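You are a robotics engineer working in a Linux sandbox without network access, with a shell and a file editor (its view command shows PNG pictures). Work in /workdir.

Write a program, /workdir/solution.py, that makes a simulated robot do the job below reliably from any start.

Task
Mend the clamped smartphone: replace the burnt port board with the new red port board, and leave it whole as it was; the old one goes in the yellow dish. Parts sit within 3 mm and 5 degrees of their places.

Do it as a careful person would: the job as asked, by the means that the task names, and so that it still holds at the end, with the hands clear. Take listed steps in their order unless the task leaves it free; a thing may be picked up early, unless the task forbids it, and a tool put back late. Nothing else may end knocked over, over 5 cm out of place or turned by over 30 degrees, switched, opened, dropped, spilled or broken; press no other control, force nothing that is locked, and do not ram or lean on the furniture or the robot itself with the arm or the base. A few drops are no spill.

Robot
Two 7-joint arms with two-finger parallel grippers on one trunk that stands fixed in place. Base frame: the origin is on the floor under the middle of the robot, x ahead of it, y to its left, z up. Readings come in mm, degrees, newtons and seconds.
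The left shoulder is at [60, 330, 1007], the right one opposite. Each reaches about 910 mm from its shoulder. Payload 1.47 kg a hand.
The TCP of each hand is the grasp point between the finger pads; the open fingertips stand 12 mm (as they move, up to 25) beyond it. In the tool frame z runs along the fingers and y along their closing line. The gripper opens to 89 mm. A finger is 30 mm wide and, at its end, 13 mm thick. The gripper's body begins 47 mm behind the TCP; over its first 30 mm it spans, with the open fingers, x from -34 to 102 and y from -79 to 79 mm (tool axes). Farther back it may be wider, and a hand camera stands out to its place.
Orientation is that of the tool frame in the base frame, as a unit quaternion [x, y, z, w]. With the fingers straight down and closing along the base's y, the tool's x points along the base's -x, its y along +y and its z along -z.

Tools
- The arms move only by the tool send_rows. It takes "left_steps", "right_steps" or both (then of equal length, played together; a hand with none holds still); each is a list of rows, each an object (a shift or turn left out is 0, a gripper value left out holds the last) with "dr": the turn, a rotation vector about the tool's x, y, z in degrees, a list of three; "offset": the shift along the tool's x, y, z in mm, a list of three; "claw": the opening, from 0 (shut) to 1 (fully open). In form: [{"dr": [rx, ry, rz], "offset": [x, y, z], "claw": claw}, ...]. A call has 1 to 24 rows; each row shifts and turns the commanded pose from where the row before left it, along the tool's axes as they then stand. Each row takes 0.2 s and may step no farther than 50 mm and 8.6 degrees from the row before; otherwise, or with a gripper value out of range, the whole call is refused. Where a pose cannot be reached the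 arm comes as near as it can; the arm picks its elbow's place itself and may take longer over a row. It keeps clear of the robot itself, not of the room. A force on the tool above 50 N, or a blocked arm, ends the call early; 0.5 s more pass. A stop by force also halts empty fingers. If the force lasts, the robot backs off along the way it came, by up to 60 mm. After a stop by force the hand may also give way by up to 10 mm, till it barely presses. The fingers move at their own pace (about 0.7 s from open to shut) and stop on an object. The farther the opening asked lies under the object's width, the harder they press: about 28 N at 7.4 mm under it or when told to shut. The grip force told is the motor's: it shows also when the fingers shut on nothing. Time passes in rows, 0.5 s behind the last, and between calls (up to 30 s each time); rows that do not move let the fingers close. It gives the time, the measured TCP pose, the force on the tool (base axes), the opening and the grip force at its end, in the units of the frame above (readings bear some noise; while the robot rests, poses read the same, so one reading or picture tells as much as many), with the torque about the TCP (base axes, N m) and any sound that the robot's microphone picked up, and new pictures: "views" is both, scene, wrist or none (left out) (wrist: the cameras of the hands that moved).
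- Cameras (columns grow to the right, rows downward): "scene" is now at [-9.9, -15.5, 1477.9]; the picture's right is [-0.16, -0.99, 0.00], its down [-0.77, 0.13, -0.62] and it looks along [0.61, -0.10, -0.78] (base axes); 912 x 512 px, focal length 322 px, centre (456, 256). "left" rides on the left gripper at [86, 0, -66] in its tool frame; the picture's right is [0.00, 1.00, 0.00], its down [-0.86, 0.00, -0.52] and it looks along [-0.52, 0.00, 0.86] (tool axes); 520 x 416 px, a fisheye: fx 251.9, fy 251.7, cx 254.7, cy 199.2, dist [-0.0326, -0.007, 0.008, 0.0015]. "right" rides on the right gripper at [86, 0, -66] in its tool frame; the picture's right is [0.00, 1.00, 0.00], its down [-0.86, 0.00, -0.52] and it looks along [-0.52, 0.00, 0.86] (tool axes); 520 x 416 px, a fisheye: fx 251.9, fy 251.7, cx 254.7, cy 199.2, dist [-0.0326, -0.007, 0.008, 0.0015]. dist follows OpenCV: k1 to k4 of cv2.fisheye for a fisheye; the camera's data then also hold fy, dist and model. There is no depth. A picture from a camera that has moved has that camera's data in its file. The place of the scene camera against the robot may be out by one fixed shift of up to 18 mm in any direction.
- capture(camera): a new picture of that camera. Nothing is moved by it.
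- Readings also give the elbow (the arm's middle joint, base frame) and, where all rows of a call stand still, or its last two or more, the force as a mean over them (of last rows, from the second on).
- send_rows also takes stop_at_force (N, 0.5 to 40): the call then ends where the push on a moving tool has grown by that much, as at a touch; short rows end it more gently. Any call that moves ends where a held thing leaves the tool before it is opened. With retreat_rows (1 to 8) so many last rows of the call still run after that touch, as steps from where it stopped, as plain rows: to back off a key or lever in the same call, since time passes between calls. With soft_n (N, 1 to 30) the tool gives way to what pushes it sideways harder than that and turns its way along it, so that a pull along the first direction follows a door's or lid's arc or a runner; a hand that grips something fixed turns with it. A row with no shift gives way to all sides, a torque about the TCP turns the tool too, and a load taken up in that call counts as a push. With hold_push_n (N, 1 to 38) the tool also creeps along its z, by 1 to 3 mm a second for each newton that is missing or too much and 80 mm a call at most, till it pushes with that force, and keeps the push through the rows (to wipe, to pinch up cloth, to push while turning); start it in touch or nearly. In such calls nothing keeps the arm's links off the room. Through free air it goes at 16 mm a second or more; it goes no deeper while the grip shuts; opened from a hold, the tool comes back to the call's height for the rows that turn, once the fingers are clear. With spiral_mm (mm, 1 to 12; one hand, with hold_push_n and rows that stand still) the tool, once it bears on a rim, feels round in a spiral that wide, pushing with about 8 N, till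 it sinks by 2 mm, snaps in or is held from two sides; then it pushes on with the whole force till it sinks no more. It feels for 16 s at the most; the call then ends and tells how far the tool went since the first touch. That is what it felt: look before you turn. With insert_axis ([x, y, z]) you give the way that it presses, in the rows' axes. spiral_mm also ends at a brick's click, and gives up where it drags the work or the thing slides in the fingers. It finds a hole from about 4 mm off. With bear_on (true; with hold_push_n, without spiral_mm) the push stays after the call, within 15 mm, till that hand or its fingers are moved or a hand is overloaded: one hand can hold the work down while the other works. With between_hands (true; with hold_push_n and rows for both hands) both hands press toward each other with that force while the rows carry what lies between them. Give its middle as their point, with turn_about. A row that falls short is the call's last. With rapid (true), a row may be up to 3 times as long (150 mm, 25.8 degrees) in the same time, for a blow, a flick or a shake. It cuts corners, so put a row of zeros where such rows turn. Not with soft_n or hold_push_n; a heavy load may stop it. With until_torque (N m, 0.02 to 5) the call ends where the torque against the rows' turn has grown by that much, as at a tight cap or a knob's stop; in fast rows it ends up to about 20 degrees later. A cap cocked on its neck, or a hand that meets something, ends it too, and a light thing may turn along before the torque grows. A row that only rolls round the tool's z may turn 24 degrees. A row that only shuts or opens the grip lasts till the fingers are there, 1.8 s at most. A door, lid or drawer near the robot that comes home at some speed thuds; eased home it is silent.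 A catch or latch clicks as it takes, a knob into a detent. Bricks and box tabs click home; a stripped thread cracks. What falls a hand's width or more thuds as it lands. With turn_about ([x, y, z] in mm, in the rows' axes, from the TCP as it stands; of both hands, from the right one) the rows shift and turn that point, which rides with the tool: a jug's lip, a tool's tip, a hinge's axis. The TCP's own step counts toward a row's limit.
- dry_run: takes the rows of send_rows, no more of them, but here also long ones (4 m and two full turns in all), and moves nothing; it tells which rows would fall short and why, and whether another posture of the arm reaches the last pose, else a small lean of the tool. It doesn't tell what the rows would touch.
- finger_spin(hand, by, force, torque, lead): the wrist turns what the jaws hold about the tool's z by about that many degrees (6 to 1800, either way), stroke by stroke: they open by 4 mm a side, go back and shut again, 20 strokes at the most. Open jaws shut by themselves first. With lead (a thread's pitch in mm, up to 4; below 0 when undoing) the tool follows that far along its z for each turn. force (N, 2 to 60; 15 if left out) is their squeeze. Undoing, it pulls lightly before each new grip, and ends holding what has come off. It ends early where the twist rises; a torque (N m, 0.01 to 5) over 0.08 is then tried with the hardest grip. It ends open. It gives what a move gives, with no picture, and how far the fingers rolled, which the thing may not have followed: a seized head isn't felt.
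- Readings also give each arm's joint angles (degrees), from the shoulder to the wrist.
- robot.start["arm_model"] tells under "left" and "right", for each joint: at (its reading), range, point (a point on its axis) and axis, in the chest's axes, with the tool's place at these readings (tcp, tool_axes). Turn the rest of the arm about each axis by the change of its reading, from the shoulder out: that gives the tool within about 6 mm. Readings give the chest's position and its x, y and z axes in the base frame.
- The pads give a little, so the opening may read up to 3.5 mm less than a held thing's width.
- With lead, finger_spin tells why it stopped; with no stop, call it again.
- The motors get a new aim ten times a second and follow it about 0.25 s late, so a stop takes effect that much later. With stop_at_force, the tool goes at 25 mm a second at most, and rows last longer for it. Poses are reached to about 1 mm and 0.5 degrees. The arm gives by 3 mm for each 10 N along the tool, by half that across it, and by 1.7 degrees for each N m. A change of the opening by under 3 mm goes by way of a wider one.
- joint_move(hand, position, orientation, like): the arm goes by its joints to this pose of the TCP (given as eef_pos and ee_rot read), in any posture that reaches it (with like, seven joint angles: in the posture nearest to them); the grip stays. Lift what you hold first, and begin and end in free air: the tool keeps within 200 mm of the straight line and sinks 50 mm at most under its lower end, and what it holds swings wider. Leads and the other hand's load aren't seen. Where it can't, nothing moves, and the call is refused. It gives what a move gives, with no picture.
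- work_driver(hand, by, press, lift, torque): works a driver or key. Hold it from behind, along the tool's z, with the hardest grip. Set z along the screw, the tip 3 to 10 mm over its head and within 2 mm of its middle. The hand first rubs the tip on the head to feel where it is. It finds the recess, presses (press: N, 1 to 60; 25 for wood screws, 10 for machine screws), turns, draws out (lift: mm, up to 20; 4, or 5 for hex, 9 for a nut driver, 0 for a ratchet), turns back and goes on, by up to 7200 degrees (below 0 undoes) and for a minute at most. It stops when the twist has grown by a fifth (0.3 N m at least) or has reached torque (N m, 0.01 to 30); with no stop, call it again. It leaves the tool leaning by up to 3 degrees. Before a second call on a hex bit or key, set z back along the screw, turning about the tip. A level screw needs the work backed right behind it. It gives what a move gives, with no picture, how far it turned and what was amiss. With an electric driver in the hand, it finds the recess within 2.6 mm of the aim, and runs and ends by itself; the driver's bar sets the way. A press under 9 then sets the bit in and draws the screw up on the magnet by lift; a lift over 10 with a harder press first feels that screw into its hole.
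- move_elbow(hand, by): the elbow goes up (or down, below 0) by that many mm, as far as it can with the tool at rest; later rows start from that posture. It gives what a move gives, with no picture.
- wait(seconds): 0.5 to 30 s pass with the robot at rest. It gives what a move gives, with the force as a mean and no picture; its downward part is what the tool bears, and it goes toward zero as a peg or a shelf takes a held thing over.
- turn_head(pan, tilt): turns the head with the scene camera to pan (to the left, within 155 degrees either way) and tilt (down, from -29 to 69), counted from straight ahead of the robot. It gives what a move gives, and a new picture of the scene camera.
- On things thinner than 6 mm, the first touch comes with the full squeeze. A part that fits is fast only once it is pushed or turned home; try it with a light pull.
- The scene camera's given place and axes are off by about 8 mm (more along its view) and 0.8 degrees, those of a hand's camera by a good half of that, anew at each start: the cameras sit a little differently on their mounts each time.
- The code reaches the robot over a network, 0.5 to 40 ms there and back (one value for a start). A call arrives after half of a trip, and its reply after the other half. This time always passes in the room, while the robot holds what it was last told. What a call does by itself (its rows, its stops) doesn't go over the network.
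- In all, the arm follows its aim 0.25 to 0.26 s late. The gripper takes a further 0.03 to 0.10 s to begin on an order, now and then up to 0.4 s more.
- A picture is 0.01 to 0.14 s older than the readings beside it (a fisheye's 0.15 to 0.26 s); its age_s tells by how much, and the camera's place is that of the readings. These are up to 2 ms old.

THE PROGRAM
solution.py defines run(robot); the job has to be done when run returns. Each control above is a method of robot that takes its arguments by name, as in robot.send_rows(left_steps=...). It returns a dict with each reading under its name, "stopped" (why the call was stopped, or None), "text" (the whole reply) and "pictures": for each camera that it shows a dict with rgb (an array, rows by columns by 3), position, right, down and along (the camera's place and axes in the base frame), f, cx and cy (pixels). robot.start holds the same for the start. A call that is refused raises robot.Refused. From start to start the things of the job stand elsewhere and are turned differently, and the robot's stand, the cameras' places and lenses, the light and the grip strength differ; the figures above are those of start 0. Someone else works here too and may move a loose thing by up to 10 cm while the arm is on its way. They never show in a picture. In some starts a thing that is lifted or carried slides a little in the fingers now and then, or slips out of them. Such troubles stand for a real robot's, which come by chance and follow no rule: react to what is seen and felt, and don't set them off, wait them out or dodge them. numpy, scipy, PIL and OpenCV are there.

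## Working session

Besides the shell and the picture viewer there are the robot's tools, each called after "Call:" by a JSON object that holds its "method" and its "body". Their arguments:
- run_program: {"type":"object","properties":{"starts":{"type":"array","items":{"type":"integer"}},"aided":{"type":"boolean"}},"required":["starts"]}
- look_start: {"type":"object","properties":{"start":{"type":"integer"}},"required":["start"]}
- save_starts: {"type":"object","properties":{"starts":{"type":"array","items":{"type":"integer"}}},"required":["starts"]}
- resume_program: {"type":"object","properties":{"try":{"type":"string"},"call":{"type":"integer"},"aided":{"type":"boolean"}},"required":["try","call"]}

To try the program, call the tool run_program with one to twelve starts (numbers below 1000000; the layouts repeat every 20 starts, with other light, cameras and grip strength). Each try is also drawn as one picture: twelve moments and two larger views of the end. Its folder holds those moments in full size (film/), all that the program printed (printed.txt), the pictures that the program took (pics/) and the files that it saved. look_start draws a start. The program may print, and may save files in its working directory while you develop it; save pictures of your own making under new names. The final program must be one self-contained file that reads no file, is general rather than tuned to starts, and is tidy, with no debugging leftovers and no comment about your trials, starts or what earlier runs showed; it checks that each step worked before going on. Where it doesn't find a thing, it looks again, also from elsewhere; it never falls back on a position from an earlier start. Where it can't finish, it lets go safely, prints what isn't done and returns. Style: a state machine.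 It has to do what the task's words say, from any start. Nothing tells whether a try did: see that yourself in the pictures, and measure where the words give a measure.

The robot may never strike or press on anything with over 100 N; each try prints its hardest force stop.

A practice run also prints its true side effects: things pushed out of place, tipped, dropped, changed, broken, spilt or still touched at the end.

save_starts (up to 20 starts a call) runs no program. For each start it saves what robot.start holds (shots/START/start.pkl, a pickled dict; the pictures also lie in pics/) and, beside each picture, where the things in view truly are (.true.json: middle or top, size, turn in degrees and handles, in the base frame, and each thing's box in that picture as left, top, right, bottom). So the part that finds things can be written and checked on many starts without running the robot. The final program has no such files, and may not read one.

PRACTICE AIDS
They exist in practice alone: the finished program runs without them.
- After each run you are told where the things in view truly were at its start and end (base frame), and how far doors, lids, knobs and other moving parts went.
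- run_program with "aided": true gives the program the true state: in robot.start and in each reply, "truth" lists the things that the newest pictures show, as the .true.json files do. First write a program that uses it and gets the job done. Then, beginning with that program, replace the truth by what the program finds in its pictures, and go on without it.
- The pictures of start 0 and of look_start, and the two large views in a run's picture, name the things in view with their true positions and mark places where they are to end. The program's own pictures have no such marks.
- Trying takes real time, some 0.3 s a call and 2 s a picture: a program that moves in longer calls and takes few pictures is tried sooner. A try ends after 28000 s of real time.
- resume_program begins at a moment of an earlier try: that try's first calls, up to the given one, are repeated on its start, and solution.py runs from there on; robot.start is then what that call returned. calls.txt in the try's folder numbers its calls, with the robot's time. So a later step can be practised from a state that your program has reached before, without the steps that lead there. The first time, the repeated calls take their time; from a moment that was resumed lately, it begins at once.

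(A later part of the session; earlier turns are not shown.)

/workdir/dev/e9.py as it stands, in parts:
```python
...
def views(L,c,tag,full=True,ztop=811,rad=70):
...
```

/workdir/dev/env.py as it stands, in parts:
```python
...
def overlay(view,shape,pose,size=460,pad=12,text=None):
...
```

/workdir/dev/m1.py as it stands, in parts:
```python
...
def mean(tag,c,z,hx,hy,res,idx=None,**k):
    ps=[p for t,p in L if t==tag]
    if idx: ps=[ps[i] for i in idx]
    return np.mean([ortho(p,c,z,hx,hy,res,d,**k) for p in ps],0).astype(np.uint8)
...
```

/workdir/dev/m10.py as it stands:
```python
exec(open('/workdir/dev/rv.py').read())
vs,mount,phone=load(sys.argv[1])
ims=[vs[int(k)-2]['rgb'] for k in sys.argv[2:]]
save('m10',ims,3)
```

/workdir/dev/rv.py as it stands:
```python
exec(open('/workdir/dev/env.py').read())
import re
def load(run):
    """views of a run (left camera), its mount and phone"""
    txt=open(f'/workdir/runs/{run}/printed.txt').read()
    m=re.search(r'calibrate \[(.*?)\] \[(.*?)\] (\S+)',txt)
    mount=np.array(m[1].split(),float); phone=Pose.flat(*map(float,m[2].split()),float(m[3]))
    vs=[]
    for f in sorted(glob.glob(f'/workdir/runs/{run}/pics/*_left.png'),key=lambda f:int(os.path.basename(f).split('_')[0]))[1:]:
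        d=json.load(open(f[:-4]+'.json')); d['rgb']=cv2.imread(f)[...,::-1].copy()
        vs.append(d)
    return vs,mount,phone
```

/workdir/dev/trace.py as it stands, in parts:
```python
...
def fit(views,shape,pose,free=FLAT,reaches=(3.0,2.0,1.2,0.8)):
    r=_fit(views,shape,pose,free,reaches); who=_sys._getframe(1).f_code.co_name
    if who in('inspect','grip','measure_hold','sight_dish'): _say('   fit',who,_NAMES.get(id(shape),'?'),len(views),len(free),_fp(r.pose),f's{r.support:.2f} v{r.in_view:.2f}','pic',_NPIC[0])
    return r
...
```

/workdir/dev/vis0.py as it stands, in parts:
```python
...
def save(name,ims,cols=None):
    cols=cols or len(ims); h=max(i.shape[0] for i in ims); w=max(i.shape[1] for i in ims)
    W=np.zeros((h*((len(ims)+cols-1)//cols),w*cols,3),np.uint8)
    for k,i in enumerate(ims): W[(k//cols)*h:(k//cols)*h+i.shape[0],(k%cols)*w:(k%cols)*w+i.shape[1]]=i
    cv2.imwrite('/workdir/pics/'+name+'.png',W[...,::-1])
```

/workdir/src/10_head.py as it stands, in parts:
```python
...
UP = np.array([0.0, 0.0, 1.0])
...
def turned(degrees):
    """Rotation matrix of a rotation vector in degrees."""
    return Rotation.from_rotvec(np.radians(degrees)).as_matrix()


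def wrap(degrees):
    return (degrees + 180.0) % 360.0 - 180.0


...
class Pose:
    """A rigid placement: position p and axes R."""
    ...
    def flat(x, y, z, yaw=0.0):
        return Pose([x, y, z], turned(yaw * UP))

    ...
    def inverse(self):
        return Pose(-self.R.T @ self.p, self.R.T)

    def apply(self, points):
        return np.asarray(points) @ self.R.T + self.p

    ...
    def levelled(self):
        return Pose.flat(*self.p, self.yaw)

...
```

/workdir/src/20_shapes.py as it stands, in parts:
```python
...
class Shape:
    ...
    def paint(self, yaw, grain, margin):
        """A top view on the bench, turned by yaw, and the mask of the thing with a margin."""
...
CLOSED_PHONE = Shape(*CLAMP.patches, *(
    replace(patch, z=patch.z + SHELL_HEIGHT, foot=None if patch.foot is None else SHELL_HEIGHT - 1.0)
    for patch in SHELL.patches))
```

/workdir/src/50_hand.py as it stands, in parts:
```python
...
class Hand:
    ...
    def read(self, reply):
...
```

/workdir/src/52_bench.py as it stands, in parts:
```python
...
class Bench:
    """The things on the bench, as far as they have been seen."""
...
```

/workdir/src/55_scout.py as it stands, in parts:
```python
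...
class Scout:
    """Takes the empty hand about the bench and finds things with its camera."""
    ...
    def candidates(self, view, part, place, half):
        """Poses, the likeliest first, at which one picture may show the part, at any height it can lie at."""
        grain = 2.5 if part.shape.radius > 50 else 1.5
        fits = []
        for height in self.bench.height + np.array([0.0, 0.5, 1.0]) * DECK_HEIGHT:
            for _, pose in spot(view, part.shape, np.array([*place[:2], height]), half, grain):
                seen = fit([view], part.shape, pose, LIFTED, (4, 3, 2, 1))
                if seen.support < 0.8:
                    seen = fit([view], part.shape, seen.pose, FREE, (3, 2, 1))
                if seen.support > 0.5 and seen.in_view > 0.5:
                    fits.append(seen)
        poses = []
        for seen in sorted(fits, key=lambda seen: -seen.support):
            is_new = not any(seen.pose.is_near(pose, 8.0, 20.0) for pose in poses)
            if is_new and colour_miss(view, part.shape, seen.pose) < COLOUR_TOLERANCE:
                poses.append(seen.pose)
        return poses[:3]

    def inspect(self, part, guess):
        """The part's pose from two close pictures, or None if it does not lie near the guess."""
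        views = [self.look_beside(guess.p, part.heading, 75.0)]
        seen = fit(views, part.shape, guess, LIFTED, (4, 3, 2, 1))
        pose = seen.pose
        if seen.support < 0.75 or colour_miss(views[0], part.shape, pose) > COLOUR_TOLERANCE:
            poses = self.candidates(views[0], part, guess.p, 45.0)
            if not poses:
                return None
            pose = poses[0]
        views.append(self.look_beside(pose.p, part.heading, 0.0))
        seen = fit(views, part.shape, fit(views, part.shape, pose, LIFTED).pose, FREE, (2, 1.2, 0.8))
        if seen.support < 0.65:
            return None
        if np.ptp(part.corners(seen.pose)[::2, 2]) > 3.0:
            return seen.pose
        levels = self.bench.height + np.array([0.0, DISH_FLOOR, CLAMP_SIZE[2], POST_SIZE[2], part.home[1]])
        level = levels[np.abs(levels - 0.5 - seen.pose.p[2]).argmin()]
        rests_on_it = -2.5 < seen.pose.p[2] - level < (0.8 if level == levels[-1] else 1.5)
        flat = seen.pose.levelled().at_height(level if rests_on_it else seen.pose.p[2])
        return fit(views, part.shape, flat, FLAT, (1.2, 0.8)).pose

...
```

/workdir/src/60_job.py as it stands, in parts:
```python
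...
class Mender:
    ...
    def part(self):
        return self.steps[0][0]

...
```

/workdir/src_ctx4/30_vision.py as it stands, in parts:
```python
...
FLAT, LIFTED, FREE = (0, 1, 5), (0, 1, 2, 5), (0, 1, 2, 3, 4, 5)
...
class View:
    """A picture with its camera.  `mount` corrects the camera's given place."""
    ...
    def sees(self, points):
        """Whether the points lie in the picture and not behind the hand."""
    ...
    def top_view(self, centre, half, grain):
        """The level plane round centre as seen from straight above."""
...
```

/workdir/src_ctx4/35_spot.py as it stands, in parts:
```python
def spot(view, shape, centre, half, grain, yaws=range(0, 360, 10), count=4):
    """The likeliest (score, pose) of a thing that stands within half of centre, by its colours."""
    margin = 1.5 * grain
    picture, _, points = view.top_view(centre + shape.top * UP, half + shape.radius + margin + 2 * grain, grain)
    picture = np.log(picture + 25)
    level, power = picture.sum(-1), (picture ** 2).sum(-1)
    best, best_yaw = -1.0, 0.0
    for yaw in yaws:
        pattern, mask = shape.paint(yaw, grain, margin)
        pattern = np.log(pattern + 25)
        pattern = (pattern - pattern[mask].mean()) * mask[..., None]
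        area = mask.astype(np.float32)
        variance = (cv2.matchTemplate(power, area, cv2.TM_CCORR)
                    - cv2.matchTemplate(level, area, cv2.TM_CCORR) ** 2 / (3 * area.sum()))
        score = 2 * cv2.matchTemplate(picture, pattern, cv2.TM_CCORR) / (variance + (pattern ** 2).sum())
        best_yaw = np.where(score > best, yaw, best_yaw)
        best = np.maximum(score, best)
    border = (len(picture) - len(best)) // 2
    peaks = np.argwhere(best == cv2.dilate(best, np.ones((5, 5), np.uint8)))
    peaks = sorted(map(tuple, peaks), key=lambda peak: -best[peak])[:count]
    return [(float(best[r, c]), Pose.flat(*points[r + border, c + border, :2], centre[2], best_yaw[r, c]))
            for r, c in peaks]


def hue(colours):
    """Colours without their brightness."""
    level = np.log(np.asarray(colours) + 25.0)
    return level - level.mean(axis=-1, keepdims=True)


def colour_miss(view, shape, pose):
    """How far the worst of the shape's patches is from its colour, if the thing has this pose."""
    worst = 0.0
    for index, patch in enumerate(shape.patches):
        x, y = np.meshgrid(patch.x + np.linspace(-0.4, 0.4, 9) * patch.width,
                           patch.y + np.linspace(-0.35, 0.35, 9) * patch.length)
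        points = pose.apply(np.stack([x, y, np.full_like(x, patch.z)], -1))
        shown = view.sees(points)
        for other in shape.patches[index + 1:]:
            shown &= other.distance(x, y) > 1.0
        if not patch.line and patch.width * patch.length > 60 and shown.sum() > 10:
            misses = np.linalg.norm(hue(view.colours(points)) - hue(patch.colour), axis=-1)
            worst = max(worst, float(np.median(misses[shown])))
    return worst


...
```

```bash
cd /workdir; python3 - <<'E'
s=open('src/35_spot.py').read()
new='''def leaned(view, shape, pose, lean):
    """The pose with that lean from level in which the thing looks most like it does in the given pose."""
    eye, points = view.camera.p, pose.apply(shape.points * [1, 1, 0] + shape.top * UP)
    plane = Pose(points.mean(axis=0), pose.levelled().R @ turned([*lean, 0.0]))
    rays = points - eye
    on_plane = plane.inverse().apply(eye + rays * ((plane.p - eye) @ plane.R[:, 2] / (rays @ plane.R[:, 2]))[:, None])
    middle = shape.points[:, :2].mean(axis=0)
    model, shown = (shape.points[:, :2] - middle) @ [1, 1j], on_plane[:, :2] @ [1, 1j]
    factor = np.vdot(model, shown) / np.vdot(model, model)
    place = eye + (plane.apply(on_plane.mean(axis=0)) - eye) / abs(factor)
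    return Pose(place, plane.R @ turned(np.degrees(np.angle(factor)) * UP)) @ Pose([*-middle, -shape.top])


def fit_leaning(views, shape, pose):
    """A fit in all six directions; a poor one is tried again from poses that lean this way and that."""
    best = fit(views, shape, pose, FREE, (3, 2, 1))
    for angle, step in ((15.0, 90), (30.0, 45)):
        if best.support > 0.85 or best.support < 0.25:
            break
        for start in [leaned(views[0], shape, best.pose, angle * turned(way * UP)[:2, 0]) for way in range(0, 360, step)]:
            seen = fit(views[:1], shape, start, FREE, (4, 3, 2, 1))
            if len(views) > 1:
                seen = fit(views, shape, seen.pose, FREE, (4, 3, 2, 1))
            best = max(best, seen, key=lambda seen: seen.support)
    return best


'''
s=s.replace('def hue(',new+'def hue(')
open('src/35_spot.py','w').write(s)
S='src/55_scout.py'
s=open(S).read()
s=s.replace('''                if seen.support < 0.8:
                    seen = fit([view], part.shape, seen.pose, FREE, (3, 2, 1))
''','''                if seen.support < 0.8:
                    seen = fit_leaning([view], part.shape, seen.pose)
''')
s=s.replace("seen = fit(views, part.shape, fit(views, part.shape, pose, LIFTED).pose, FREE, (2, 1.2, 0.8))","seen = fit_leaning(views, part.shape, fit(views, part.shape, pose, LIFTED).pose)")
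open(S,'w').write(s)
E
cat > dev/ev.py <<'E'
import time,glob
exec(open('/workdir/dev/rv.py').read())
exec(compile(''.join(open(f).read() for f in sorted(glob.glob('/workdir/src/5*.py'))),'s5','exec'))
cases=pickle.load(open('/workdir/dev/cases.pkl','rb')); rng=np.random.default_rng(1)
SZ={'SHELL':8.1,'AERIAL':6.1,'BATTERY':5,'SPEAKER':4.8,'OLD_BOARD':3.2,'NEW_BOARD':3.2}
part_no,parts=int(sys.argv[1]),int(sys.argv[2]); runs={}
for ci,c in enumerate(cases):
    if ci%parts!=part_no: continue
    if c['run'] not in runs: runs={c['run']:load(c['run'])}
    vs,mount,phone=runs[c['run']]; b=Bench([]); b.phone=phone; sc=Scout(None,b)
    class P: shape=globals()[c['shape']]
    T=phone.apply(np.array(c['truth'][0])); mid=lambda p:p.apply([0,0,SZ[c['shape']]/2])
    if c['truth'][2]>60: continue
    line=f"{ci:2d} {c['run'][1:]:11s} {c['shape'][:7]:7s} t{c['truth'][2]:2.0f} "; first={}; t0=time.time(); n=0
    for k,kind in list(c['pics'].items())[:4]:
        v=View(vs[k-2],89,mount)
        if np.hypot(*(v.camera.p-T)[:2])>(60 if kind=='close' else 130) or not v.sees(T[None]).all(): continue
        ps=sc.candidates(v,P,T+np.r_[rng.uniform(-20,20,2),0],45. if kind=='close' else 130.); n+=1
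        e=[np.hypot(*(mid(p)-T)[:2]) for p in ps]; ok=[i for i,x in enumerate(e) if x<8]
        line+=f" {kind[0]}:{'MISS' if not ok else str(ok[0])+'/'+str(len(ps))+f' t{ps[ok[0]].tilt:.0f}'}"
        if ok: first[k]=ps[ok[0]]
    line+=f' ({(time.time()-t0)/max(n,1):.1f}s) |'
    for a,k in c['pairs'][:2]:
        if a not in first: continue
        V=[View(vs[j-2],89,mount) for j in (a,k)]
        s=fit_leaning(V,P.shape,fit(V,P.shape,first[a],LIFTED).pose); d=(mid(s.pose)-T)@phone.R
        line+=f" s{s.support:.2f} d{np.round(d,0)} t{s.pose.tilt:.0f}"+(' BAD' if s.support<.65 or abs(s.pose.tilt-c['truth'][2])>4 else '')
    print(line,flush=True)
E
(OMP_NUM_THREADS=1 python3 dev/ev.py 0 2 > /tmp/e0 & OMP_NUM_THREADS=1 python3 dev/ev.py 1 2 > /tmp/e1; wait); sort -n /tmp/e0 /tmp/e1
```

```text
 0 29_start1   SHELL   t31  c:0/1 t30 o:0/1 t31 c:0/1 t31 o:0/1 t31 (3.1s) | s0.97 d[-1. -1.  0.] t31 s0.94 d[-1. -1. -0.] t30
 1 29_start17  AERIAL  t12  c:0/1 t12 (1.8s) | s0.96 d[-1. -0. -1.] t12
 2 29_start17  BATTERY t 4  c:0/1 t4 o:MISS o:MISS (5.2s) |
 3 29_start17  BATTERY t15  o:MISS c:0/1 t15 (3.7s) | s0.94 d[-1. -1. -1.] t15
 4 29_start17  SPEAKER t 5  c:0/1 t0 (3.2s) | s0.94 d[-1. -0. -1.] t3
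 5 29_start17  SPEAKER t15  c:0/2 t13 (3.1s) | s0.96 d[-1. -1. -0.] t14
 6 29_start17  NEW_BOA t16  c:0/1 t18 (3.5s) | s0.72 d[ 1. -1.  1.] t16
 7 29_start17  SPEAKER t 5  c:0/1 t0 (3.2s) | s0.95 d[-1. -1.  0.] t5
 8 29_start17  SPEAKER t21  c:0/1 t0 (3.3s) | s0.96 d[-0. -1.  0.] t19
 9 29_start17  SHELL   t13  c:0/1 t13 (2.6s) | s0.90 d[-0. -1. -0.] t13
10 29_start18  SHELL   t30  c:0/1 t29 o:0/1 t30 c:0/1 t30 (2.9s) | s0.90 d[ 1.  0. -0.] t29 s0.87 d[ 1.  1. -0.] t29
11 29_start18  AERIAL  t14  c:0/2 t14 (1.8s) | s0.96 d[ 1.  0. -0.] t13
12 29_start18  SPEAKER t 4  c:0/1 t0 (2.5s) | s0.95 d[ 0. -1. -0.] t4
13 29_start18  SPEAKER t10  c:0/1 t0 (3.1s) | s0.96 d[ 0. -0. -1.] t10
14 29_start18  BATTERY t19  c:0/2 t20 (2.9s) | s0.96 d[ 1. -0. -0.] t19
15 29_start5   SHELL   t 9  c:0/2 t9 (2.5s) | s0.90 d[-0.  0.  0.] t9
16 29_start5   AERIAL  t19  c:0/1 t19 o:0/1 t19 c:0/1 t19 (2.2s) | s0.93 d[-0.  0. -0.] t19 s0.92 d[-0.  0. -0.] t19
17 29_start5   SPEAKER t32  c:0/1 t32 (3.1s) | s0.94 d[-1.  1. -0.] t31
18 29_start5   NEW_BOA t20  c:0/1 t22 (2.2s) | s0.90 d[-1.  1.  1.] t21
19 29_start7   SHELL   t 5  c:0/1 t4 (3.7s) | s0.88 d[-0.  0. -1.] t5
20 29_start9   SHELL   t30  c:0/1 t30 o:0/1 t31 o:0/1 t31 c:0/1 t32 (3.4s) | s0.91 d[1. 0. 0.] t31
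21 30_start1   SHELL   t15  c:0/1 t15 o:0/1 t16 c:0/1 t15 (2.5s) | s0.96 d[-1. -1. -0.] t15 s0.94 d[-1. -1. -0.] t15
22 30_start1   AERIAL  t25  c:MISS (1.2s) |
23 30_start1   SPEAKER t32  c:0/1 t32 o:0/1 t30 c:0/1 t31 o:0/1 t30 (4.2s) | s0.96 d[ 0. -1. -0.] t32 s0.95 d[ 0. -1. -0.] t32
24 30_start17  AERIAL  t29  c:0/1 t28 o:MISS o:MISS o:MISS (3.0s) | s0.96 d[-0.  0.  0.] t29
25 30_start18  SHELL   t18  c:0/1 t18 o:0/1 t19 c:0/1 t18 (3.7s) | s0.89 d[2. 0. 1.] t18
26 30_start18  BATTERY t13  c:0/1 t12 o:MISS o:0/1 t0 o:MISS (4.1s) | s0.99 d[ 1. -0.  0.] t13
27 30_start5   SHELL   t18  c:MISS o:MISS c:MISS o:MISS (3.1s) |
28 30_start5   BATTERY t18  c:0/3 t18 (3.3s) | s0.94 d[-1. -0. -1.] t18
29 30_start5   SPEAKER t31  c:0/1 t30 (2.2s) | s0.96 d[-1. -1.  0.] t31
30 30_start5   SPEAKER t14  c:0/1 t15 (2.1s) | s0.95 d[ 0.  1. -1.] t15
31 30_start5   AERIAL  t31  c:0/1 t29 o:0/1 t0 c:0/1 t30 (2.5s) | s0.96 d[-0. -1. -1.] t31 s0.96 d[-0. -0. -1.] t30
32 30_start7   SHELL   t18  c:0/1 t18 o:0/1 t18 c:0/1 t18 (2.3s) | s0.93 d[ 0. -2. -0.] t18 s0.92 d[ 0. -2. -1.] t18
33 30_start7   AERIAL  t11  c:0/1 t10 (1.4s) | s0.97 d[ 0.  0. -0.] t11
34 30_start7   SPEAKER t11  c:0/1 t0 (2.4s) | s0.95 d[-0.  0. -1.] t11
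35 30_start7   SPEAKER t32  c:0/1 t31 (3.8s) | s0.93 d[-1. -1.  0.] t32
36 30_start7   AERIAL  t11  c:0/1 t0 (1.4s) | s0.97 d[ 1. -1. -0.] t11
37 30_start9   SHELL   t10  c:0/1 t11 (2.1s) | s0.94 d[ 1. -1. -1.] t11
38 30_start9   AERIAL  t11  c:0/1 t11 (1.3s) | s0.96 d[ 0. -0.  0.] t11
39 30_start9   BATTERY t33  c:0/1 t29 o:MISS o:MISS (4.4s) |
```

```bash
cd /workdir; cat > dev/ev2.py <<'E'
exec(open('/workdir/dev/rv.py').read())
cases=pickle.load(open('/workdir/dev/cases.pkl','rb')); ims=[]
for ci in map(int,sys.argv[1:]):
    c=cases[ci]; vs,mount,phone=load(c['run']); shape=globals()[c['shape']]; T=phone.apply(np.array(c['truth'][0]))
    for k,kind in list(c['pics'].items())[:4]:
        v=View(vs[k-2],89,mount)
        if np.hypot(*(v.camera.p-T)[:2])>(60 if kind=='close' else 130) or not v.sees(T[None]).all(): continue
        print(ci,c['shape'],c['truth'],k,kind,'cam',(v.camera.p-T)@phone.R); best=None
        for h in (0,11.7,23.4):
            for i,(sc,p) in enumerate(spot(v,shape,np.r_[T[:2],phone.p[2]+h],45. if kind=='close' else 130.,2.5 if shape.radius>50 else 1.5)):
                if np.hypot(*(p.p-T)[:2])<25:
                    a=fit([v],shape,p,LIFTED,(4,3,2,1)); b=fit_leaning([v],shape,a.pose); q=phone.inverse()@b.pose
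                    print(f'    h{h} rank{i} {sc:.2f} yaw {wrap(p.yaw-phone.yaw):.0f} s{a.support:.2f} -> s{b.support:.2f} v{b.in_view:.2f}',q.p,f'{q.yaw:.0f} t{q.tilt:.0f} col {colour_miss(v,shape,b.pose):.2f}')
                    if best is None or b.support>best.support: best=b
        if best: ims.append(overlay(v,shape,best.pose,300,text=f'{ci} {k}'))
save('ev2',ims,5)
E
python3 dev/ev2.py 22 27 24 39 26
```

```text
22 AERIAL ([-56.0, 56.0, 14.0], 19.0, 25.0) 26 close cam [ 27.41 -28.39 121.96]
    h0 rank1 0.45 yaw 85 s0.08 -> s0.12 v1.00 [-65.85  75.22 -12.63] 93 t7 col 0.10
    h0 rank2 0.44 yaw 25 s0.48 -> s0.93 v1.00 [-55.57  56.16  10.19] 19 t24 col 0.04
27 SHELL ([-46.0, -5.0, 24.0], 84.0, 18.0) 16 close cam [ 32.02  -2.3  107.84]
    h0 rank0 0.88 yaw 95 s0.33 -> s0.62 v1.00 [-33.77   3.01  24.11] 96 t22 col 0.05
    h11.7 rank0 0.87 yaw 95 s0.29 -> s0.97 v1.00 [-34.19   3.28  25.36] 97 t23 col 0.05
    h23.4 rank0 0.82 yaw 95 s0.28 -> s0.97 v1.00 [-34.2    3.27  25.38] 97 t23 col 0.05
27 SHELL ([-46.0, -5.0, 24.0], 84.0, 18.0) 17 over cam [ 27.89   8.33 186.25]
    h0 rank0 0.90 yaw 95 s0.44 -> s0.94 v1.00 [-34.28   3.16  25.49] 97 t23 col 0.07
    h11.7 rank0 0.89 yaw 95 s0.43 -> s0.95 v1.00 [-34.29   3.17  25.5 ] 97 t23 col 0.07
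    h23.4 rank0 0.86 yaw 95 s0.35 -> s0.69 v1.00 [-34.93   3.04  23.76] 97 t23 col 0.07
27 SHELL ([-46.0, -5.0, 24.0], 84.0, 18.0) 18 close cam [  8.18  -2.03 107.23]
    h0 rank0 0.89 yaw 95 s0.33 -> s0.88 v1.00 [-34.47   2.92  25.  ] 97 t23 col 0.07
    h11.7 rank0 0.88 yaw 95 s0.35 -> s0.88 v1.00 [-34.46   2.92  25.  ] 97 t23 col 0.07
    h23.4 rank0 0.84 yaw 95 s0.26 -> s0.90 v1.00 [-34.5    2.87  25.04] 97 t23 col 0.07
27 SHELL ([-46.0, -5.0, 24.0], 84.0, 18.0) 19 over cam [ 42.74 -22.88 186.83]
    h0 rank0 0.88 yaw 105 s0.40 -> s0.92 v1.00 [-34.22   3.33  25.91] 97 t23 col 0.06
    h11.7 rank0 0.84 yaw 105 s0.31 -> s0.92 v1.00 [-34.24   3.34  25.89] 97 t23 col 0.06
    h23.4 rank0 0.80 yaw 105 s0.30 -> s0.92 v1.00 [-34.23   3.34  25.7 ] 97 t23 col 0.06
24 AERIAL ([-45.0, 50.0, 15.0], -4.0, 29.0) 24 close cam [ 24.27 -12.08 112.02]
    h0 rank2 0.40 yaw -5 s0.56 -> s0.98 v1.00 [-43.83  49.97  12.23] -4 t28 col 0.04
    h23.4 rank2 0.41 yaw 135 s0.00 -> s0.00 v0.00 [-63.54  70.52  14.4 ] 137 t1 col 0.10
24 AERIAL ([-45.0, 50.0, 15.0], -4.0, 29.0) 26 over cam [ 23.14  -2.03 189.41]
24 AERIAL ([-45.0, 50.0, 15.0], -4.0, 29.0) 27 over cam [ 43.55  73.62 190.91]
24 AERIAL ([-45.0, 50.0, 15.0], -4.0, 29.0) 28 over cam [ 46.93 -77.92 189.51]
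39 BATTERY ([-48.0, -8.0, 15.0], 0.0, 33.0) 30 close cam [ 27.9   -9.74 115.32]
    h0 rank1 0.48 yaw -5 s0.33 -> s0.55 v1.00 [-48.22 -11.02  -0.67] 1 t29 col 0.09
    h0 rank2 0.46 yaw -175 s0.20 -> s0.45 v1.00 [-49.7   -0.94  -3.66] 176 t25 col 0.60
    h0 rank3 0.46 yaw -25 s0.14 -> s0.20 v0.85 [-24.74 -16.4    2.37] -23 t4 col 0.06
    h11.7 rank2 0.46 yaw 5 s0.13 -> s0.92 v1.00 [-45.98  -8.55  12.21] 0 t32 col 0.09
39 BATTERY ([-48.0, -8.0, 15.0], 0.0, 33.0) 31 over cam [ 26.92   3.01 196.38]
39 BATTERY ([-48.0, -8.0, 15.0], 0.0, 33.0) 32 over cam [ 49.61 -19.14 195.57]
26 BATTERY ([-71.0, -11.0, 7.0], 3.0, 13.0) 30 close cam [ 27.37  -5.48 116.27]
    h0 rank0 0.50 yaw 5 s0.54 -> s0.99 v0.92 [-69.9  -11.3    4.74] 4 t12 col 0.06
    h0 rank3 0.34 yaw -175 s0.53 -> s0.56 v1.00 [-73.01   7.47  -3.26] -176 t3 col 0.60
    h11.7 rank1 0.42 yaw -175 s0.38 -> s0.65 v1.00 [-70.01  -8.5    5.21] -176 t13 col 0.60
26 BATTERY ([-71.0, -11.0, 7.0], 3.0, 13.0) 32 over cam [ 28.67  -2.6  195.52]
26 BATTERY ([-71.0, -11.0, 7.0], 3.0, 13.0) 33 over cam [ 66.66 -21.89 194.42]
    h0 rank2 0.56 yaw 5 s0.81 -> s0.90 v1.00 [-74.97 -11.63  -9.59] 4 t5 col 0.04
26 BATTERY ([-71.0, -11.0, 7.0], 3.0, 13.0) 34 over cam [-103.62  -22.68  195.12]
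```

View /workdir/pics/ev2.png

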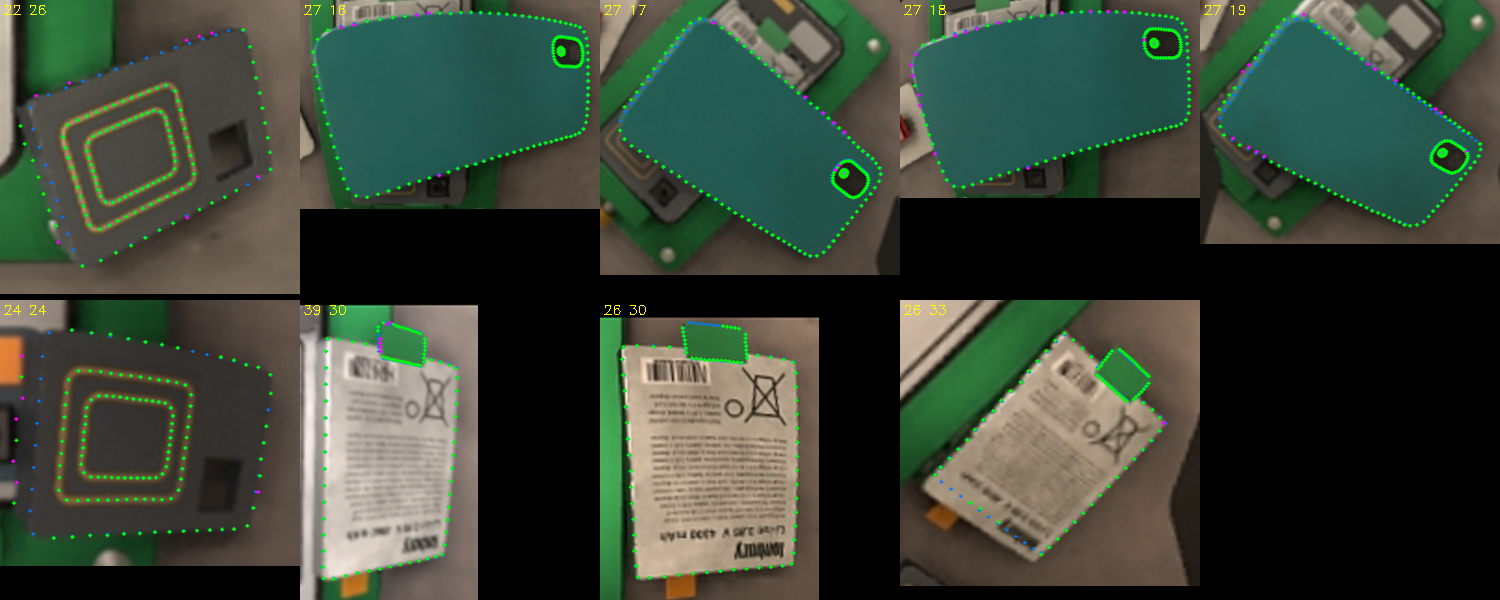

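```bash
cd /workdir; cat > dev/ev3.py <<'E'
exec(open('/workdir/dev/rv.py').read())
cases=pickle.load(open('/workdir/dev/cases.pkl','rb'))
def spot2(view, shape, centre, half, grain, margin, chroma, blur, count=30, yaws=range(0,360,10)):
    picture, _, points = view.top_view(centre + shape.top * UP, half + shape.radius + 4 * grain, grain)
    def tr(p):
        p=np.log(p+25); m=p.mean(-1,keepdims=True); p=(m+(p-m)*chroma).astype(np.float32)
        return cv2.GaussianBlur(p,(0,0),blur) if blur else p
    picture = tr(picture)
    level, power = picture.sum(-1), (picture ** 2).sum(-1)
    best, best_yaw = -1.0, 0.0
    for yaw in yaws:
        pattern, mask = shape.paint(yaw, grain, margin)
        pattern = tr(pattern)
        pattern = (pattern - pattern[mask].mean()) * mask[..., None]
        area = mask.astype(np.float32)
        variance = (cv2.matchTemplate(power, area, cv2.TM_CCORR) - cv2.matchTemplate(level, area, cv2.TM_CCORR) ** 2 / (3 * area.sum()))
        score = 2 * cv2.matchTemplate(picture, pattern, cv2.TM_CCORR) / (variance + (pattern ** 2).sum())
        best_yaw = np.where(score > best, yaw, best_yaw); best = np.maximum(score, best)
    border = (len(picture) - len(best)) // 2
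    peaks = np.argwhere(best == cv2.dilate(best, np.ones((5, 5), np.uint8)))
    peaks = sorted(map(tuple, peaks), key=lambda peak: -best[peak])[:count]
    return [(float(best[r, c]), Pose.flat(*points[r + border, c + border, :2], centre[2], best_yaw[r, c])) for r, c in peaks]
opts=eval(sys.argv[1]); rng=np.random.default_rng(0); runs={}
print(opts)
for ci,c in enumerate(cases):
    if c['shape']=='SHELL' or c['truth'][2]>60 or ci%2!=int(sys.argv[2]): continue
    vs,mount,phone=load(c['run']); shape=globals()[c['shape']]; T=phone.apply(np.array(c['truth'][0]))
    for k,kind in list(c['pics'].items())[:4]:
        v=View(vs[k-2],89,mount)
        if np.hypot(*(v.camera.p-T)[:2])>(60 if kind=='close' else 130) or not v.sees(T[None]).all(): continue
        row=[]
        for o in opts:
            r=99
            for h in (0,11.7,23.4):
                z=phone.p[2]+h+shape.top; at=v.camera.p+(T-v.camera.p)*(z-v.camera.p[2])/(T[2]+2-v.camera.p[2])
                for i,(sc,p) in enumerate(spot2(v,shape,np.r_[T[:2],phone.p[2]+h],45. if kind=='close' else 110.,1.5,*o)):
                    if np.hypot(*(p.p-at)[:2])<7 and abs(wrap(p.yaw-phone.yaw-c['truth'][1]))<20: r=min(r,i); break
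            row.append(r)
        if max(row)>0: print(f"{ci:2d} {c['shape'][:7]:7s} t{c['truth'][2]:2.0f} {kind[0]}",' '.join(f'{r:3d}' for r in row),flush=True)
E
O='[(2.25,1,0),(2.25,2,0),(-1,1,0),(-1,2,0),(-1,2,0.8),(-1,3,0.8),(0.5,2,0.8)]'
(OMP_NUM_THREADS=1 python3 dev/ev3.py "$O" 0 > /tmp/e0 & OMP_NUM_THREADS=1 python3 dev/ev3.py "$O" 1 > /tmp/e1; wait); sort -k2,2 -k1,1n /tmp/e0 /tmp/e1
```

```text
[(2.25, 1, 0), (2.25, 2, 0), (-1, 1, 0), (-1, 2, 0), (-1, 2, 0.8), (-1, 3, 0.8), (0.5, 2, 0.8)]
[(2.25, 1, 0), (2.25, 2, 0), (-1, 1, 0), (-1, 2, 0), (-1, 2, 0.8), (-1, 3, 0.8), (0.5, 2, 0.8)]
 1 AERIAL  t12 c   1   0   0   0   0   0   0
11 AERIAL  t14 c   2   0   0   0   0   0   0
16 AERIAL  t19 c   2   2   0   0   0   0   0
16 AERIAL  t19 o   3   0   0   0   0   0   0
22 AERIAL  t25 c   2   0   1   0   0   0   0
24 AERIAL  t29 c   2   1   3   2   0   0   0
24 AERIAL  t29 o   6   6   2   0   0   0   4
24 AERIAL  t29 o   8   3   4   0   0   0   2
24 AERIAL  t29 o  99  99  99  15  17  11  19
31 AERIAL  t31 c   1   0   0   0   0   0   0
33 AERIAL  t11 c   1   0   0   0   0   0   0
36 AERIAL  t11 c   0   0   4   0   0   0   0
38 AERIAL  t11 c   4   0   0   0   0   0   0
 2 BATTERY t 4 c  99   2  99   2   2   2   2
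 2 BATTERY t 4 o   6   1   7   7   5   7   5
 2 BATTERY t 4 o  99   0  11   9   6   7   6
 3 BATTERY t15 o   3   0  25  14  13  11   7
14 BATTERY t19 c   0   0   2   1   0   0   0
26 BATTERY t13 c   0   1   4   3   1   3   2
26 BATTERY t13 o   2   0  99  11  10   6  10
26 BATTERY t13 o   3   2  26   9  10   3   6
26 BATTERY t13 o   6   6  99  19  12  13  15
28 BATTERY t18 c   1   1   7   3   2   2   1
39 BATTERY t33 c   1   1   4   3   7   2   1
39 BATTERY t33 o   7   1   7   4   3   1   4
39 BATTERY t33 o   8   1  21   6   4   3   3
```

```bash
cd /workdir; python3 - <<'E'
s=open('src/35_spot.py').read()
a=s.index('def hue('); b=s.index('def colour_miss(')
hue=s[a:b]; s=s[:a]+s[b:]
s=hue+'''def vivid(picture):
    """A picture on a scale where hue counts twice as much as brightness."""
    return (np.log(picture + 25.0) + hue(picture)).astype(np.float32)


'''+s
s=s.replace("picture = np.log(picture + 25)\n","picture = vivid(picture)\n").replace("pattern = np.log(pattern + 25)\n","pattern = vivid(pattern)\n").replace("count=4):","count=8):")
open('src/35_spot.py','w').write(s)
E
ls shots | wc -l; ls shots/0 shots/0/pics; cat > dev/ev4.py <<'E'
exec(open('/workdir/dev/env.py').read())
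for d in sorted(glob.glob('/workdir/shots/*')):
    st=pickle.load(open(d+'/start.pkl','rb')); tr=json.load(open(glob.glob(d+'/pics/*scene.true.json')[0]))
    tr=tr if isinstance(tr,list) else tr.get('things',tr)
    t=[x for x in tr if 'shell' in x['name']]
    r=spot(View(st['pictures']['scene']),CLOSED_PHONE,np.array([560.,50,780]),330.,5.,count=2)
    c=np.array(t[0].get('centre',t[0].get('middle'))) if t else np.zeros(3)
    print(os.path.basename(d),f'{r[0][0]:.2f}/{r[1][0]:.2f}',round(np.hypot(*(r[0][1].p-c)[:2])),end=' | ')
E
python3 dev/ev4.py; (OMP_NUM_THREADS=1 python3 dev/ev.py 0 2 > /tmp/e0 & OMP_NUM_THREADS=1 python3 dev/ev.py 1 2 > /tmp/e1; wait); echo; sort -n /tmp/e0 /tmp/e1 | grep -E 'MISS|BAD|:[12]/|\([6-9]\.'
```

```text
20
shots/0:
pics
start.pkl

shots/0/pics:
000_left.json
000_left.png
000_left.true.json
000_right.json
000_right.png
000_right.true.json
000_scene.json
000_scene.png
000_scene.true.json
0 0.80/0.55 12 | 1 0.77/0.52 26 | 10 0.81/0.55 21 | 11 0.80/0.55 11 | 12 0.79/0.58 5 | 13 0.79/0.58 26 | 14 0.77/0.58 23 | 15 0.81/0.54 34 | 16 0.78/0.55 17 | 17 0.80/0.57 10 | 18 0.77/0.55 12 | 19 0.76/0.59 22 | 2 0.79/0.54 23 | 3 0.78/0.57 26 | 4 0.78/0.55 21 | 5 0.79/0.54 21 | 6 0.79/0.57 15 | 7 0.78/0.59 22 | 8 0.80/0.57 6 | 9 0.77/0.55 10 | 
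 0 29_start1   SHELL   t31  c:0/2 t30 o:0/1 t31 c:0/1 t31 o:0/1 t31 (4.1s) | s0.97 d[-1. -1.  0.] t31 s0.53 d[-1.  6.  1.] t32 BAD
10 29_start18  SHELL   t30  c:MISS o:0/1 t30 c:0/1 t30 (2.3s) | s0.51 d[ 2. 12.  3.] t29 BAD
17 29_start5   SPEAKER t32  c:0/2 t32 (6.4s) | s0.94 d[-1.  1. -0.] t31
20 29_start9   SHELL   t30  c:0/1 t32 o:0/1 t31 o:0/1 t31 c:0/1 t33 (2.8s) | s0.51 d[1. 8. 1.] t32 BAD
24 30_start17  AERIAL  t29  c:0/2 t28 o:0/1 t28 o:0/1 t28 o:MISS (2.7s) | s0.96 d[-0.  0.  0.] t29
26 30_start18  BATTERY t13  c:0/2 t12 o:0/1 t0 o:0/3 t0 o:MISS (5.2s) | s0.99 d[ 1. -0.  0.] t13
27 30_start5   SHELL   t18  c:MISS o:MISS c:MISS o:MISS (2.8s) |
```

```bash
cd /workdir; python3 - <<'E'
s=open('src/35_spot.py').read()
a=s.index('def fit_leaning('); b=s.index('def colour_miss(')
s=s[:a]+'''def fit_leaning(views, shape, pose):
    """A fit in all six directions; a poor one is tried again from poses that lean this way and that."""
    reaches = np.geomspace(max(shape.radius / 6, 4.0), 1.0, 5)
    best = fit(views, shape, pose, FREE, (3, 2, 1))
    for angle, ways in ((15.0, range(0, 360, 90)), (30.0, range(0, 360, 90)), (30.0, range(45, 360, 90))):
        for start in [leaned(views[0], shape, best.pose, angle * turned(way * UP)[:2, 0]) for way in ways]:
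            if not 0.25 < best.support < 0.85:
                return best
            seen = fit(views[:1], shape, start, FREE, reaches)
            if len(views) > 1:
                seen = fit(views, shape, seen.pose, FREE, reaches)
            best = max(best, seen, key=lambda seen: seen.support)
    return best


'''+s[b:]
open('src/35_spot.py','w').write(s)
E
(OMP_NUM_THREADS=1 python3 dev/ev.py 0 2 > /tmp/e0 & OMP_NUM_THREADS=1 python3 dev/ev.py 1 2 > /tmp/e1; wait); echo; sort -n /tmp/e0 /tmp/e1 | grep -E 'MISS|BAD|:[12]/|\([6-9]\.|SHELL|s0.[678]'
```

```text
 0 29_start1   SHELL   t31  c:0/1 t30 o:0/1 t31 c:0/1 t31 o:0/1 t31 (2.6s) | s0.97 d[-1. -1.  0.] t31 s0.94 d[-1. -1. -0.] t30
 6 29_start17  NEW_BOA t16  c:0/2 t18 (5.5s) | s0.73 d[ 1. -1.  1.] t16
 9 29_start17  SHELL   t13  c:0/1 t13 (1.8s) | s0.90 d[-0. -1. -0.] t13
10 29_start18  SHELL   t30  c:MISS o:0/1 t30 c:0/1 t29 (2.9s) | s0.87 d[ 1.  1. -0.] t29
13 29_start18  SPEAKER t10  c:0/1 t0 (6.1s) | s0.96 d[ 0. -0. -1.] t10
14 29_start18  BATTERY t19  c:0/3 t20 (6.6s) | s0.96 d[ 1. -0. -0.] t19
15 29_start5   SHELL   t 9  c:0/1 t9 (3.7s) | s0.90 d[-0.  0.  0.] t9
19 29_start7   SHELL   t 5  c:0/1 t4 (6.3s) | s0.88 d[-0.  0. -1.] t5
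20 29_start9   SHELL   t30  c:0/1 t30 o:0/1 t31 o:0/1 t31 c:0/1 t32 (3.5s) | s0.91 d[1. 0. 0.] t31
21 30_start1   SHELL   t15  c:0/1 t15 o:0/2 t16 c:0/1 t15 (4.1s) | s0.96 d[-1. -1. -0.] t15 s0.94 d[-1. -1. -0.] t15
23 30_start1   SPEAKER t32  c:0/1 t32 o:0/1 t31 c:0/1 t31 o:0/2 t29 (6.9s) | s0.96 d[ 0. -1. -0.] t32 s0.95 d[ 0. -1. -0.] t32
24 30_start17  AERIAL  t29  c:0/2 t28 o:0/1 t28 o:0/1 t26 o:MISS (3.1s) | s0.96 d[-0.  0.  0.] t29
25 30_start18  SHELL   t18  c:0/1 t18 o:0/1 t19 c:0/1 t18 (2.7s) | s0.89 d[2. 0. 1.] t18
26 30_start18  BATTERY t13  c:0/2 t12 o:0/1 t0 o:0/3 t0 o:MISS (6.6s) | s0.99 d[ 1. -0.  0.] t13
27 30_start5   SHELL   t18  c:MISS o:MISS c:MISS o:MISS (2.8s) |
28 30_start5   BATTERY t18  c:0/3 t18 (6.7s) | s0.94 d[-1. -0. -1.] t18
29 30_start5   SPEAKER t31  c:0/1 t30 (6.1s) | s0.96 d[-1. -1.  0.] t31
32 30_start7   SHELL   t18  c:0/1 t18 o:0/1 t18 c:0/1 t18 (2.7s) | s0.93 d[ 0. -2. -0.] t18 s0.92 d[ 0. -2. -1.] t18
37 30_start9   SHELL   t10  c:0/1 t11 (2.2s) | s0.94 d[ 1. -1. -1.] t11
```

```bash
cd /workdir; for r in 030_start5 030_start7; do echo == $r; grep -E 'RESCUE |plan|feel rescue|feel park|close|DRAG|GRIP .*FIND|left the|STOP' runs/$r/printed.txt | grep -B4 -A2 -E '\] RESCUE|DRAG|GRIP .*FIND' | grep -v '^--\|left the\|FIND .*RESCUE' | sed 's/ open.*//; s/  */ /g' | cut -c1-110 | grep -E 'plan|RESCUE|DRAG|GRIP|close|feel rescue 1' | head -48; done; grep -c . runs/030_start5/printed.txt
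```

```text
== 030_start5
[122] plan merit 0.95 w 60.2 tips [-53.06 -3.24 18.39] head -7 lean 2
[130] feel rescue 1.5 False tips [-52.57 -3.22 18.6 ] part w 66.6
[131] close 40.173547761013644 w 60.4 gf 22.7 tip -2.54 fz 0.5
[134] RESCUE back shell -> PARK (-45.3,-4.1,19.9;83.8 t17.9) pop
[174] close 43.0 w 52.6 gf 21.9 tip 1.74 fz -0.5
[219] plan merit 0.79 w 72.0 tips [-51.99 -8.09 8.76] head -0 lean 0
[228] feel rescue 1.5 True tips [-52.5 -8.39 9.51] part w 78.1
[229] close 48.42949292685495 w 71.4 gf 22.7 tip 2.53 fz 4.6
[232] RESCUE battery -> PARK (-56.1,-8.1,7.1;-0.1 t17.6) 
[257] close 43.0 w 53.0 gf 22.3 tip 1.41 fz 0.4
[269] plan merit 0.33 w 21.3 tips [-54.32 -47.95 10.22] head -19 lean 4
[277] feel rescue 1.5 True tips [-54.39 -48.04 10.59] part w 26.8
[279] close 12.883466706919267 w 20.9 gf 20.3 tip -3.33 fz 1.6
[282] RESCUE speaker -> PARK (-38.2,-53.7,14.0;-21.2 t30.6) pop
[315] close 15.0 w 16.4 gf 2.2 tip 0.44 fz 2.9
[457] plan merit 0.32 w 21.0 tips [-57.47 -56.19 6.84] head -29 lean 9
[465] feel rescue 1.5 True tips [-57.1 -55.5 6.96] part w 26.8
[467] close 12.70000000000008 w 21.1 gf 22.8 tip 1.71 fz 3.4
[470] RESCUE speaker -> PARK (-46.3,-62.3,5.8;-31.2 t14.9) 
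[498] close 43.0 w 53.0 gf 22.0 tip 1.21 fz 0.5
[545] plan merit 0.91 w 72.0 tips [-75.43 -17.03 1.75] head -1 lean 0
[553] feel rescue 1.5 False tips [-75.49 -16.98 2.22] part w 77.8
[554] close 48.400000000000034 w 64.4 gf 23.6 tip 1.46 fz 5.8
[557] RESCUE battery -> PARK (-74.4,-17.0,0.0;-1.1) 
[578] close 36.0 w 46.0 gf 21.2 tip 2.08 fz 0.2
[642] plan merit 0.46 w 35.0 tips [-56.69 55.56 9.03] head 17 lean 0
[650] feel rescue 1.5 True tips [-56.64 55.4 9.39] part w 40.7
[652] close 22.50000000000004 w 34.6 gf 22.8 tip -3.11 fz 2.4
[655] RESCUE aerial frame -> PARK (-39.8,60.7,12.6;17.0 t27.5) 
[684] close 43.0 w 52.7 gf 21.7 tip 1.96 fz -0.7
== 030_start7
[118] plan merit 0.99 w 60.1 tips [-54.8 5.26 21.02] head 2 lean 0
[126] feel rescue 1.5 False tips [-54.4 5.3 21.63] part w 65.9
[126] close 40.07473985374859 w 60.1 gf 28.0 tip 0.74 fz 0.6
[130] RESCUE back shell -> PARK (-54.6,5.3,19.6;92.7 t18.1) pop
[168] close 43.0 w 53.0 gf 26.3 tip 1.62 fz 1.3
[180] plan merit 0.90 w 35.0 tips [-65.35 52.53 5.29] head -1 lean 0
[188] feel rescue 1.5 False tips [-63.75 53.47 5.03] part w 40.9
[189] close 22.50000000000004 w 34.2 gf 27.8 tip -0.46 fz -0.3
[192] RESCUE aerial frame -> PARK (-60.4,52.4,4.9;-1.0 t11.0) pop
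[217] close 36.0 w 46.1 gf 26.0 tip 2.0 fz 0.2
[229] plan merit 0.91 w 72.0 tips [-72.65 -8.39 1.75] head 0 lean 0
[238] feel rescue 1.5 False tips [-73.33 -9. 2.29] part w 78.0
[238] close 48.400000000000034 w 64.4 gf 27.3 tip 2.27 fz 9.7
[242] RESCUE battery -> PARK (-71.7,-8.4,0.0;0.0) pop
[265] close 43.0 w 53.0 gf 26.1 tip 1.22 fz 1.2
[278] plan merit 0.72 w 21.2 tips [-71.36 -78.55 2.18] head 37 lean 0
[286] feel rescue 1.5 False tips [-71.83 -79.26 1.84] part w 26.6
[288] close 12.82697356362228 w 20.9 gf 27.8 tip -3.1 fz 0.8
[291] RESCUE speaker -> PARK (-59.7,-69.6,4.8;37.1 t11.3) pop
[331] close 15.0 w 16.5 gf 3.3 tip 1.05 fz 2.9
[348] plan merit 0.00 w 46.0 tips [ 48.07 -63.47 20.5 ] head -35 lean 0
[348] RESCUE burnt port board -> DRAG (37.8,-56.3,12.0;55.2) pop
[363] DRAG burnt port board -> FIND (88.0,-69.8,0.0;55.2) pop
[375] plan merit 0.02 w 17.0 tips [ 59.08 -46.55 8.45] head -130 lean 20
[375] RESCUE burnt port board -> DRAG (49.8,-57.6,8.5;56.2 t26.3) pop
[388] DRAG burnt port board -> FIND (92.3,-69.0,0.0;56.2) pop
[400] plan merit 0.01 w 17.0 tips [ 58.62 -50.32 9.1 ] head -128 lean 21
[400] RESCUE burnt port board -> DRAG (51.5,-58.4,7.7;57.5 t26.4) pop
[413] DRAG burnt port board -> FIND (90.2,-68.7,0.0;57.5) pop
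[424] plan merit 0.02 w 17.0 tips [ 59.65 -50.55 8.57] head -126 lean 20
[424] RESCUE burnt port board -> DRAG (53.0,-59.0,7.6;59.1 t25.2) pop
[436] DRAG burnt port board -> FIND (87.8,-68.3,0.0;59.1) pop
[448] plan merit 0.00 w 17.0 tips [ 58.96 -54.75 8.98] head -123 lean 20
[448] RESCUE burnt port board -> DRAG (54.5,-60.1,6.7;61.6 t23.4) pop
[460] DRAG burnt port board -> FIND (85.7,-78.1,0.0;61.6) pop
[472] plan merit 0.00 w 46.0 tips [ 73.65 -67.31 8.5 ] head -11 lean 0
[472] RESCUE burnt port board -> DRAG (61.4,-64.9,0.0;78.7) pop
[483] DRAG burnt port board -> FIND (82.2,-76.9,0.0;78.7) pop
[504] close 14.407694233387884 w 16.4 gf 7.8 tip 0.05 fz 2.7
[555] close 12.5 w 16.5 gf 13.5 tip -0.65 fz 1.0
[646] plan merit 0.58 w 21.1 tips [-49.11 -57.64 9.48] head -5 lean 0
[653] feel rescue 1.5 True tips [-49.49 -56.65 11.65] part w 27.0
[655] close 12.78252413716924 w 20.1 gf 27.7 tip -2.55 fz 4.4
[658] RESCUE speaker -> PARK (-37.4,-58.6,14.3;-4.8 t32.0) 
[687] close 43.0 w 53.2 gf 26.1 tip 0.65 fz -0.3
[769] plan merit 0.91 w 72.0 tips [-72.97 -10.23 1.75] head -0 lean 0
[778] feel rescue 1.5 False tips [-72.58 -11.78 3.13] part w 77.8
[778] close 48.4 w 63.3 gf 28.1 tip 2.0 fz 6.8
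412
```

```bash
cd /workdir; awk '/^\[(33[2-9]|3[4-7][0-9])\]/' runs/030_start7/printed.txt | cut -c1-140 | head -40; python3 dev/m10.py 030_start7 $(awk '/^\[(33[2-9]|3[4-7][0-9])\]/' runs/030_start7/printed.txt | grep -o 'pic [0-9]*' | cut -d' ' -f2 | uniq | head -6)
```

```text
[332]     heard: pop
[332] GRIP burnt port board -> DISCARD (-0.3,-48.9,23.4;-0.2) pop open 5 
[334]    INJECT drop at (38.7,-60.9,36.0;-0.2 t0.1)
[340]    fit sight_dish DISH 1 3 (234.9,-14.1,0.0;-179.9) s0.98 v1.00 pic 51
[345]    fit inspect OLD_BOARD 1 4 (19.0,-54.2,27.6;-2.6) s0.26 v1.00 pic 52
[345]    candidates ['(37.6,-56.6,9.7;55.6)', '(32.7,-44.6,9.0;4.1 t3.4)'] pic 52
[348]    fit inspect OLD_BOARD 2 4 (37.6,-56.6,10.0;55.6) s0.82 v1.00 pic 53
[348]    fit inspect OLD_BOARD 2 6 (37.4,-56.4,10.3;55.5 t4.7) s0.90 v1.00 pic 53
[348]    fit inspect OLD_BOARD 2 3 (37.8,-56.3,12.0;55.2) s0.50 v1.00 pic 53
[348] FIND burnt port board -> RESCUE (37.8,-56.3,12.0;55.2) pop open 5 q [60. 18.]
[348]    plan merit 0.00 w 46.0 tips [ 48.07 -63.47  20.5 ] head -35 lean 0
[348] RESCUE burnt port board -> DRAG (37.8,-56.3,12.0;55.2) pop open 5 
[348]    way [ 50.23 -13.46   0.  ]
[355]    feel drag 2.0 True tips [ 45.9  -56.3   13.01] part  w 0.1
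[361]       TRUE burnt port board [ 50. -57.  10.] 55 25
[362]    dragged tips [ 95.63 -69.59  -0.6 ] f [-1.5  1.3  3.4]
[363] DRAG burnt port board -> FIND (88.0,-69.8,0.0;55.2) pop open 5 
[367]    fit sight_dish DISH 1 3 (234.9,-14.2,0.0;179.9) s0.98 v1.00 pic 54
[372]    fit inspect OLD_BOARD 1 4 (88.0,-69.8,0.0;55.2) s0.00 v0.00 pic 55
[372]    candidates ['(50.0,-57.8,8.8;56.5 t25.8)', '(38.3,-81.1,20.9;-123.8 t6.3)'] pic 55
[375]    fit inspect OLD_BOARD 2 4 (49.9,-57.7,8.5;56.7 t25.8) s0.99 v1.00 pic 56
[375]    fit inspect OLD_BOARD 2 6 (49.8,-57.6,8.5;56.2 t26.3) s0.99 v1.00 pic 56
[375] FIND burnt port board -> RESCUE (49.8,-57.6,8.5;56.2 t26.3) pop open 5 q [58. 20.]
[375]    plan merit 0.02 w 17.0 tips [ 59.08 -46.55   8.45] head -130 lean 20
[375] RESCUE burnt port board -> DRAG (49.8,-57.6,8.5;56.2 t26.3) pop open 5 
[375]    way [ 42.5  -11.39   0.  ]
```

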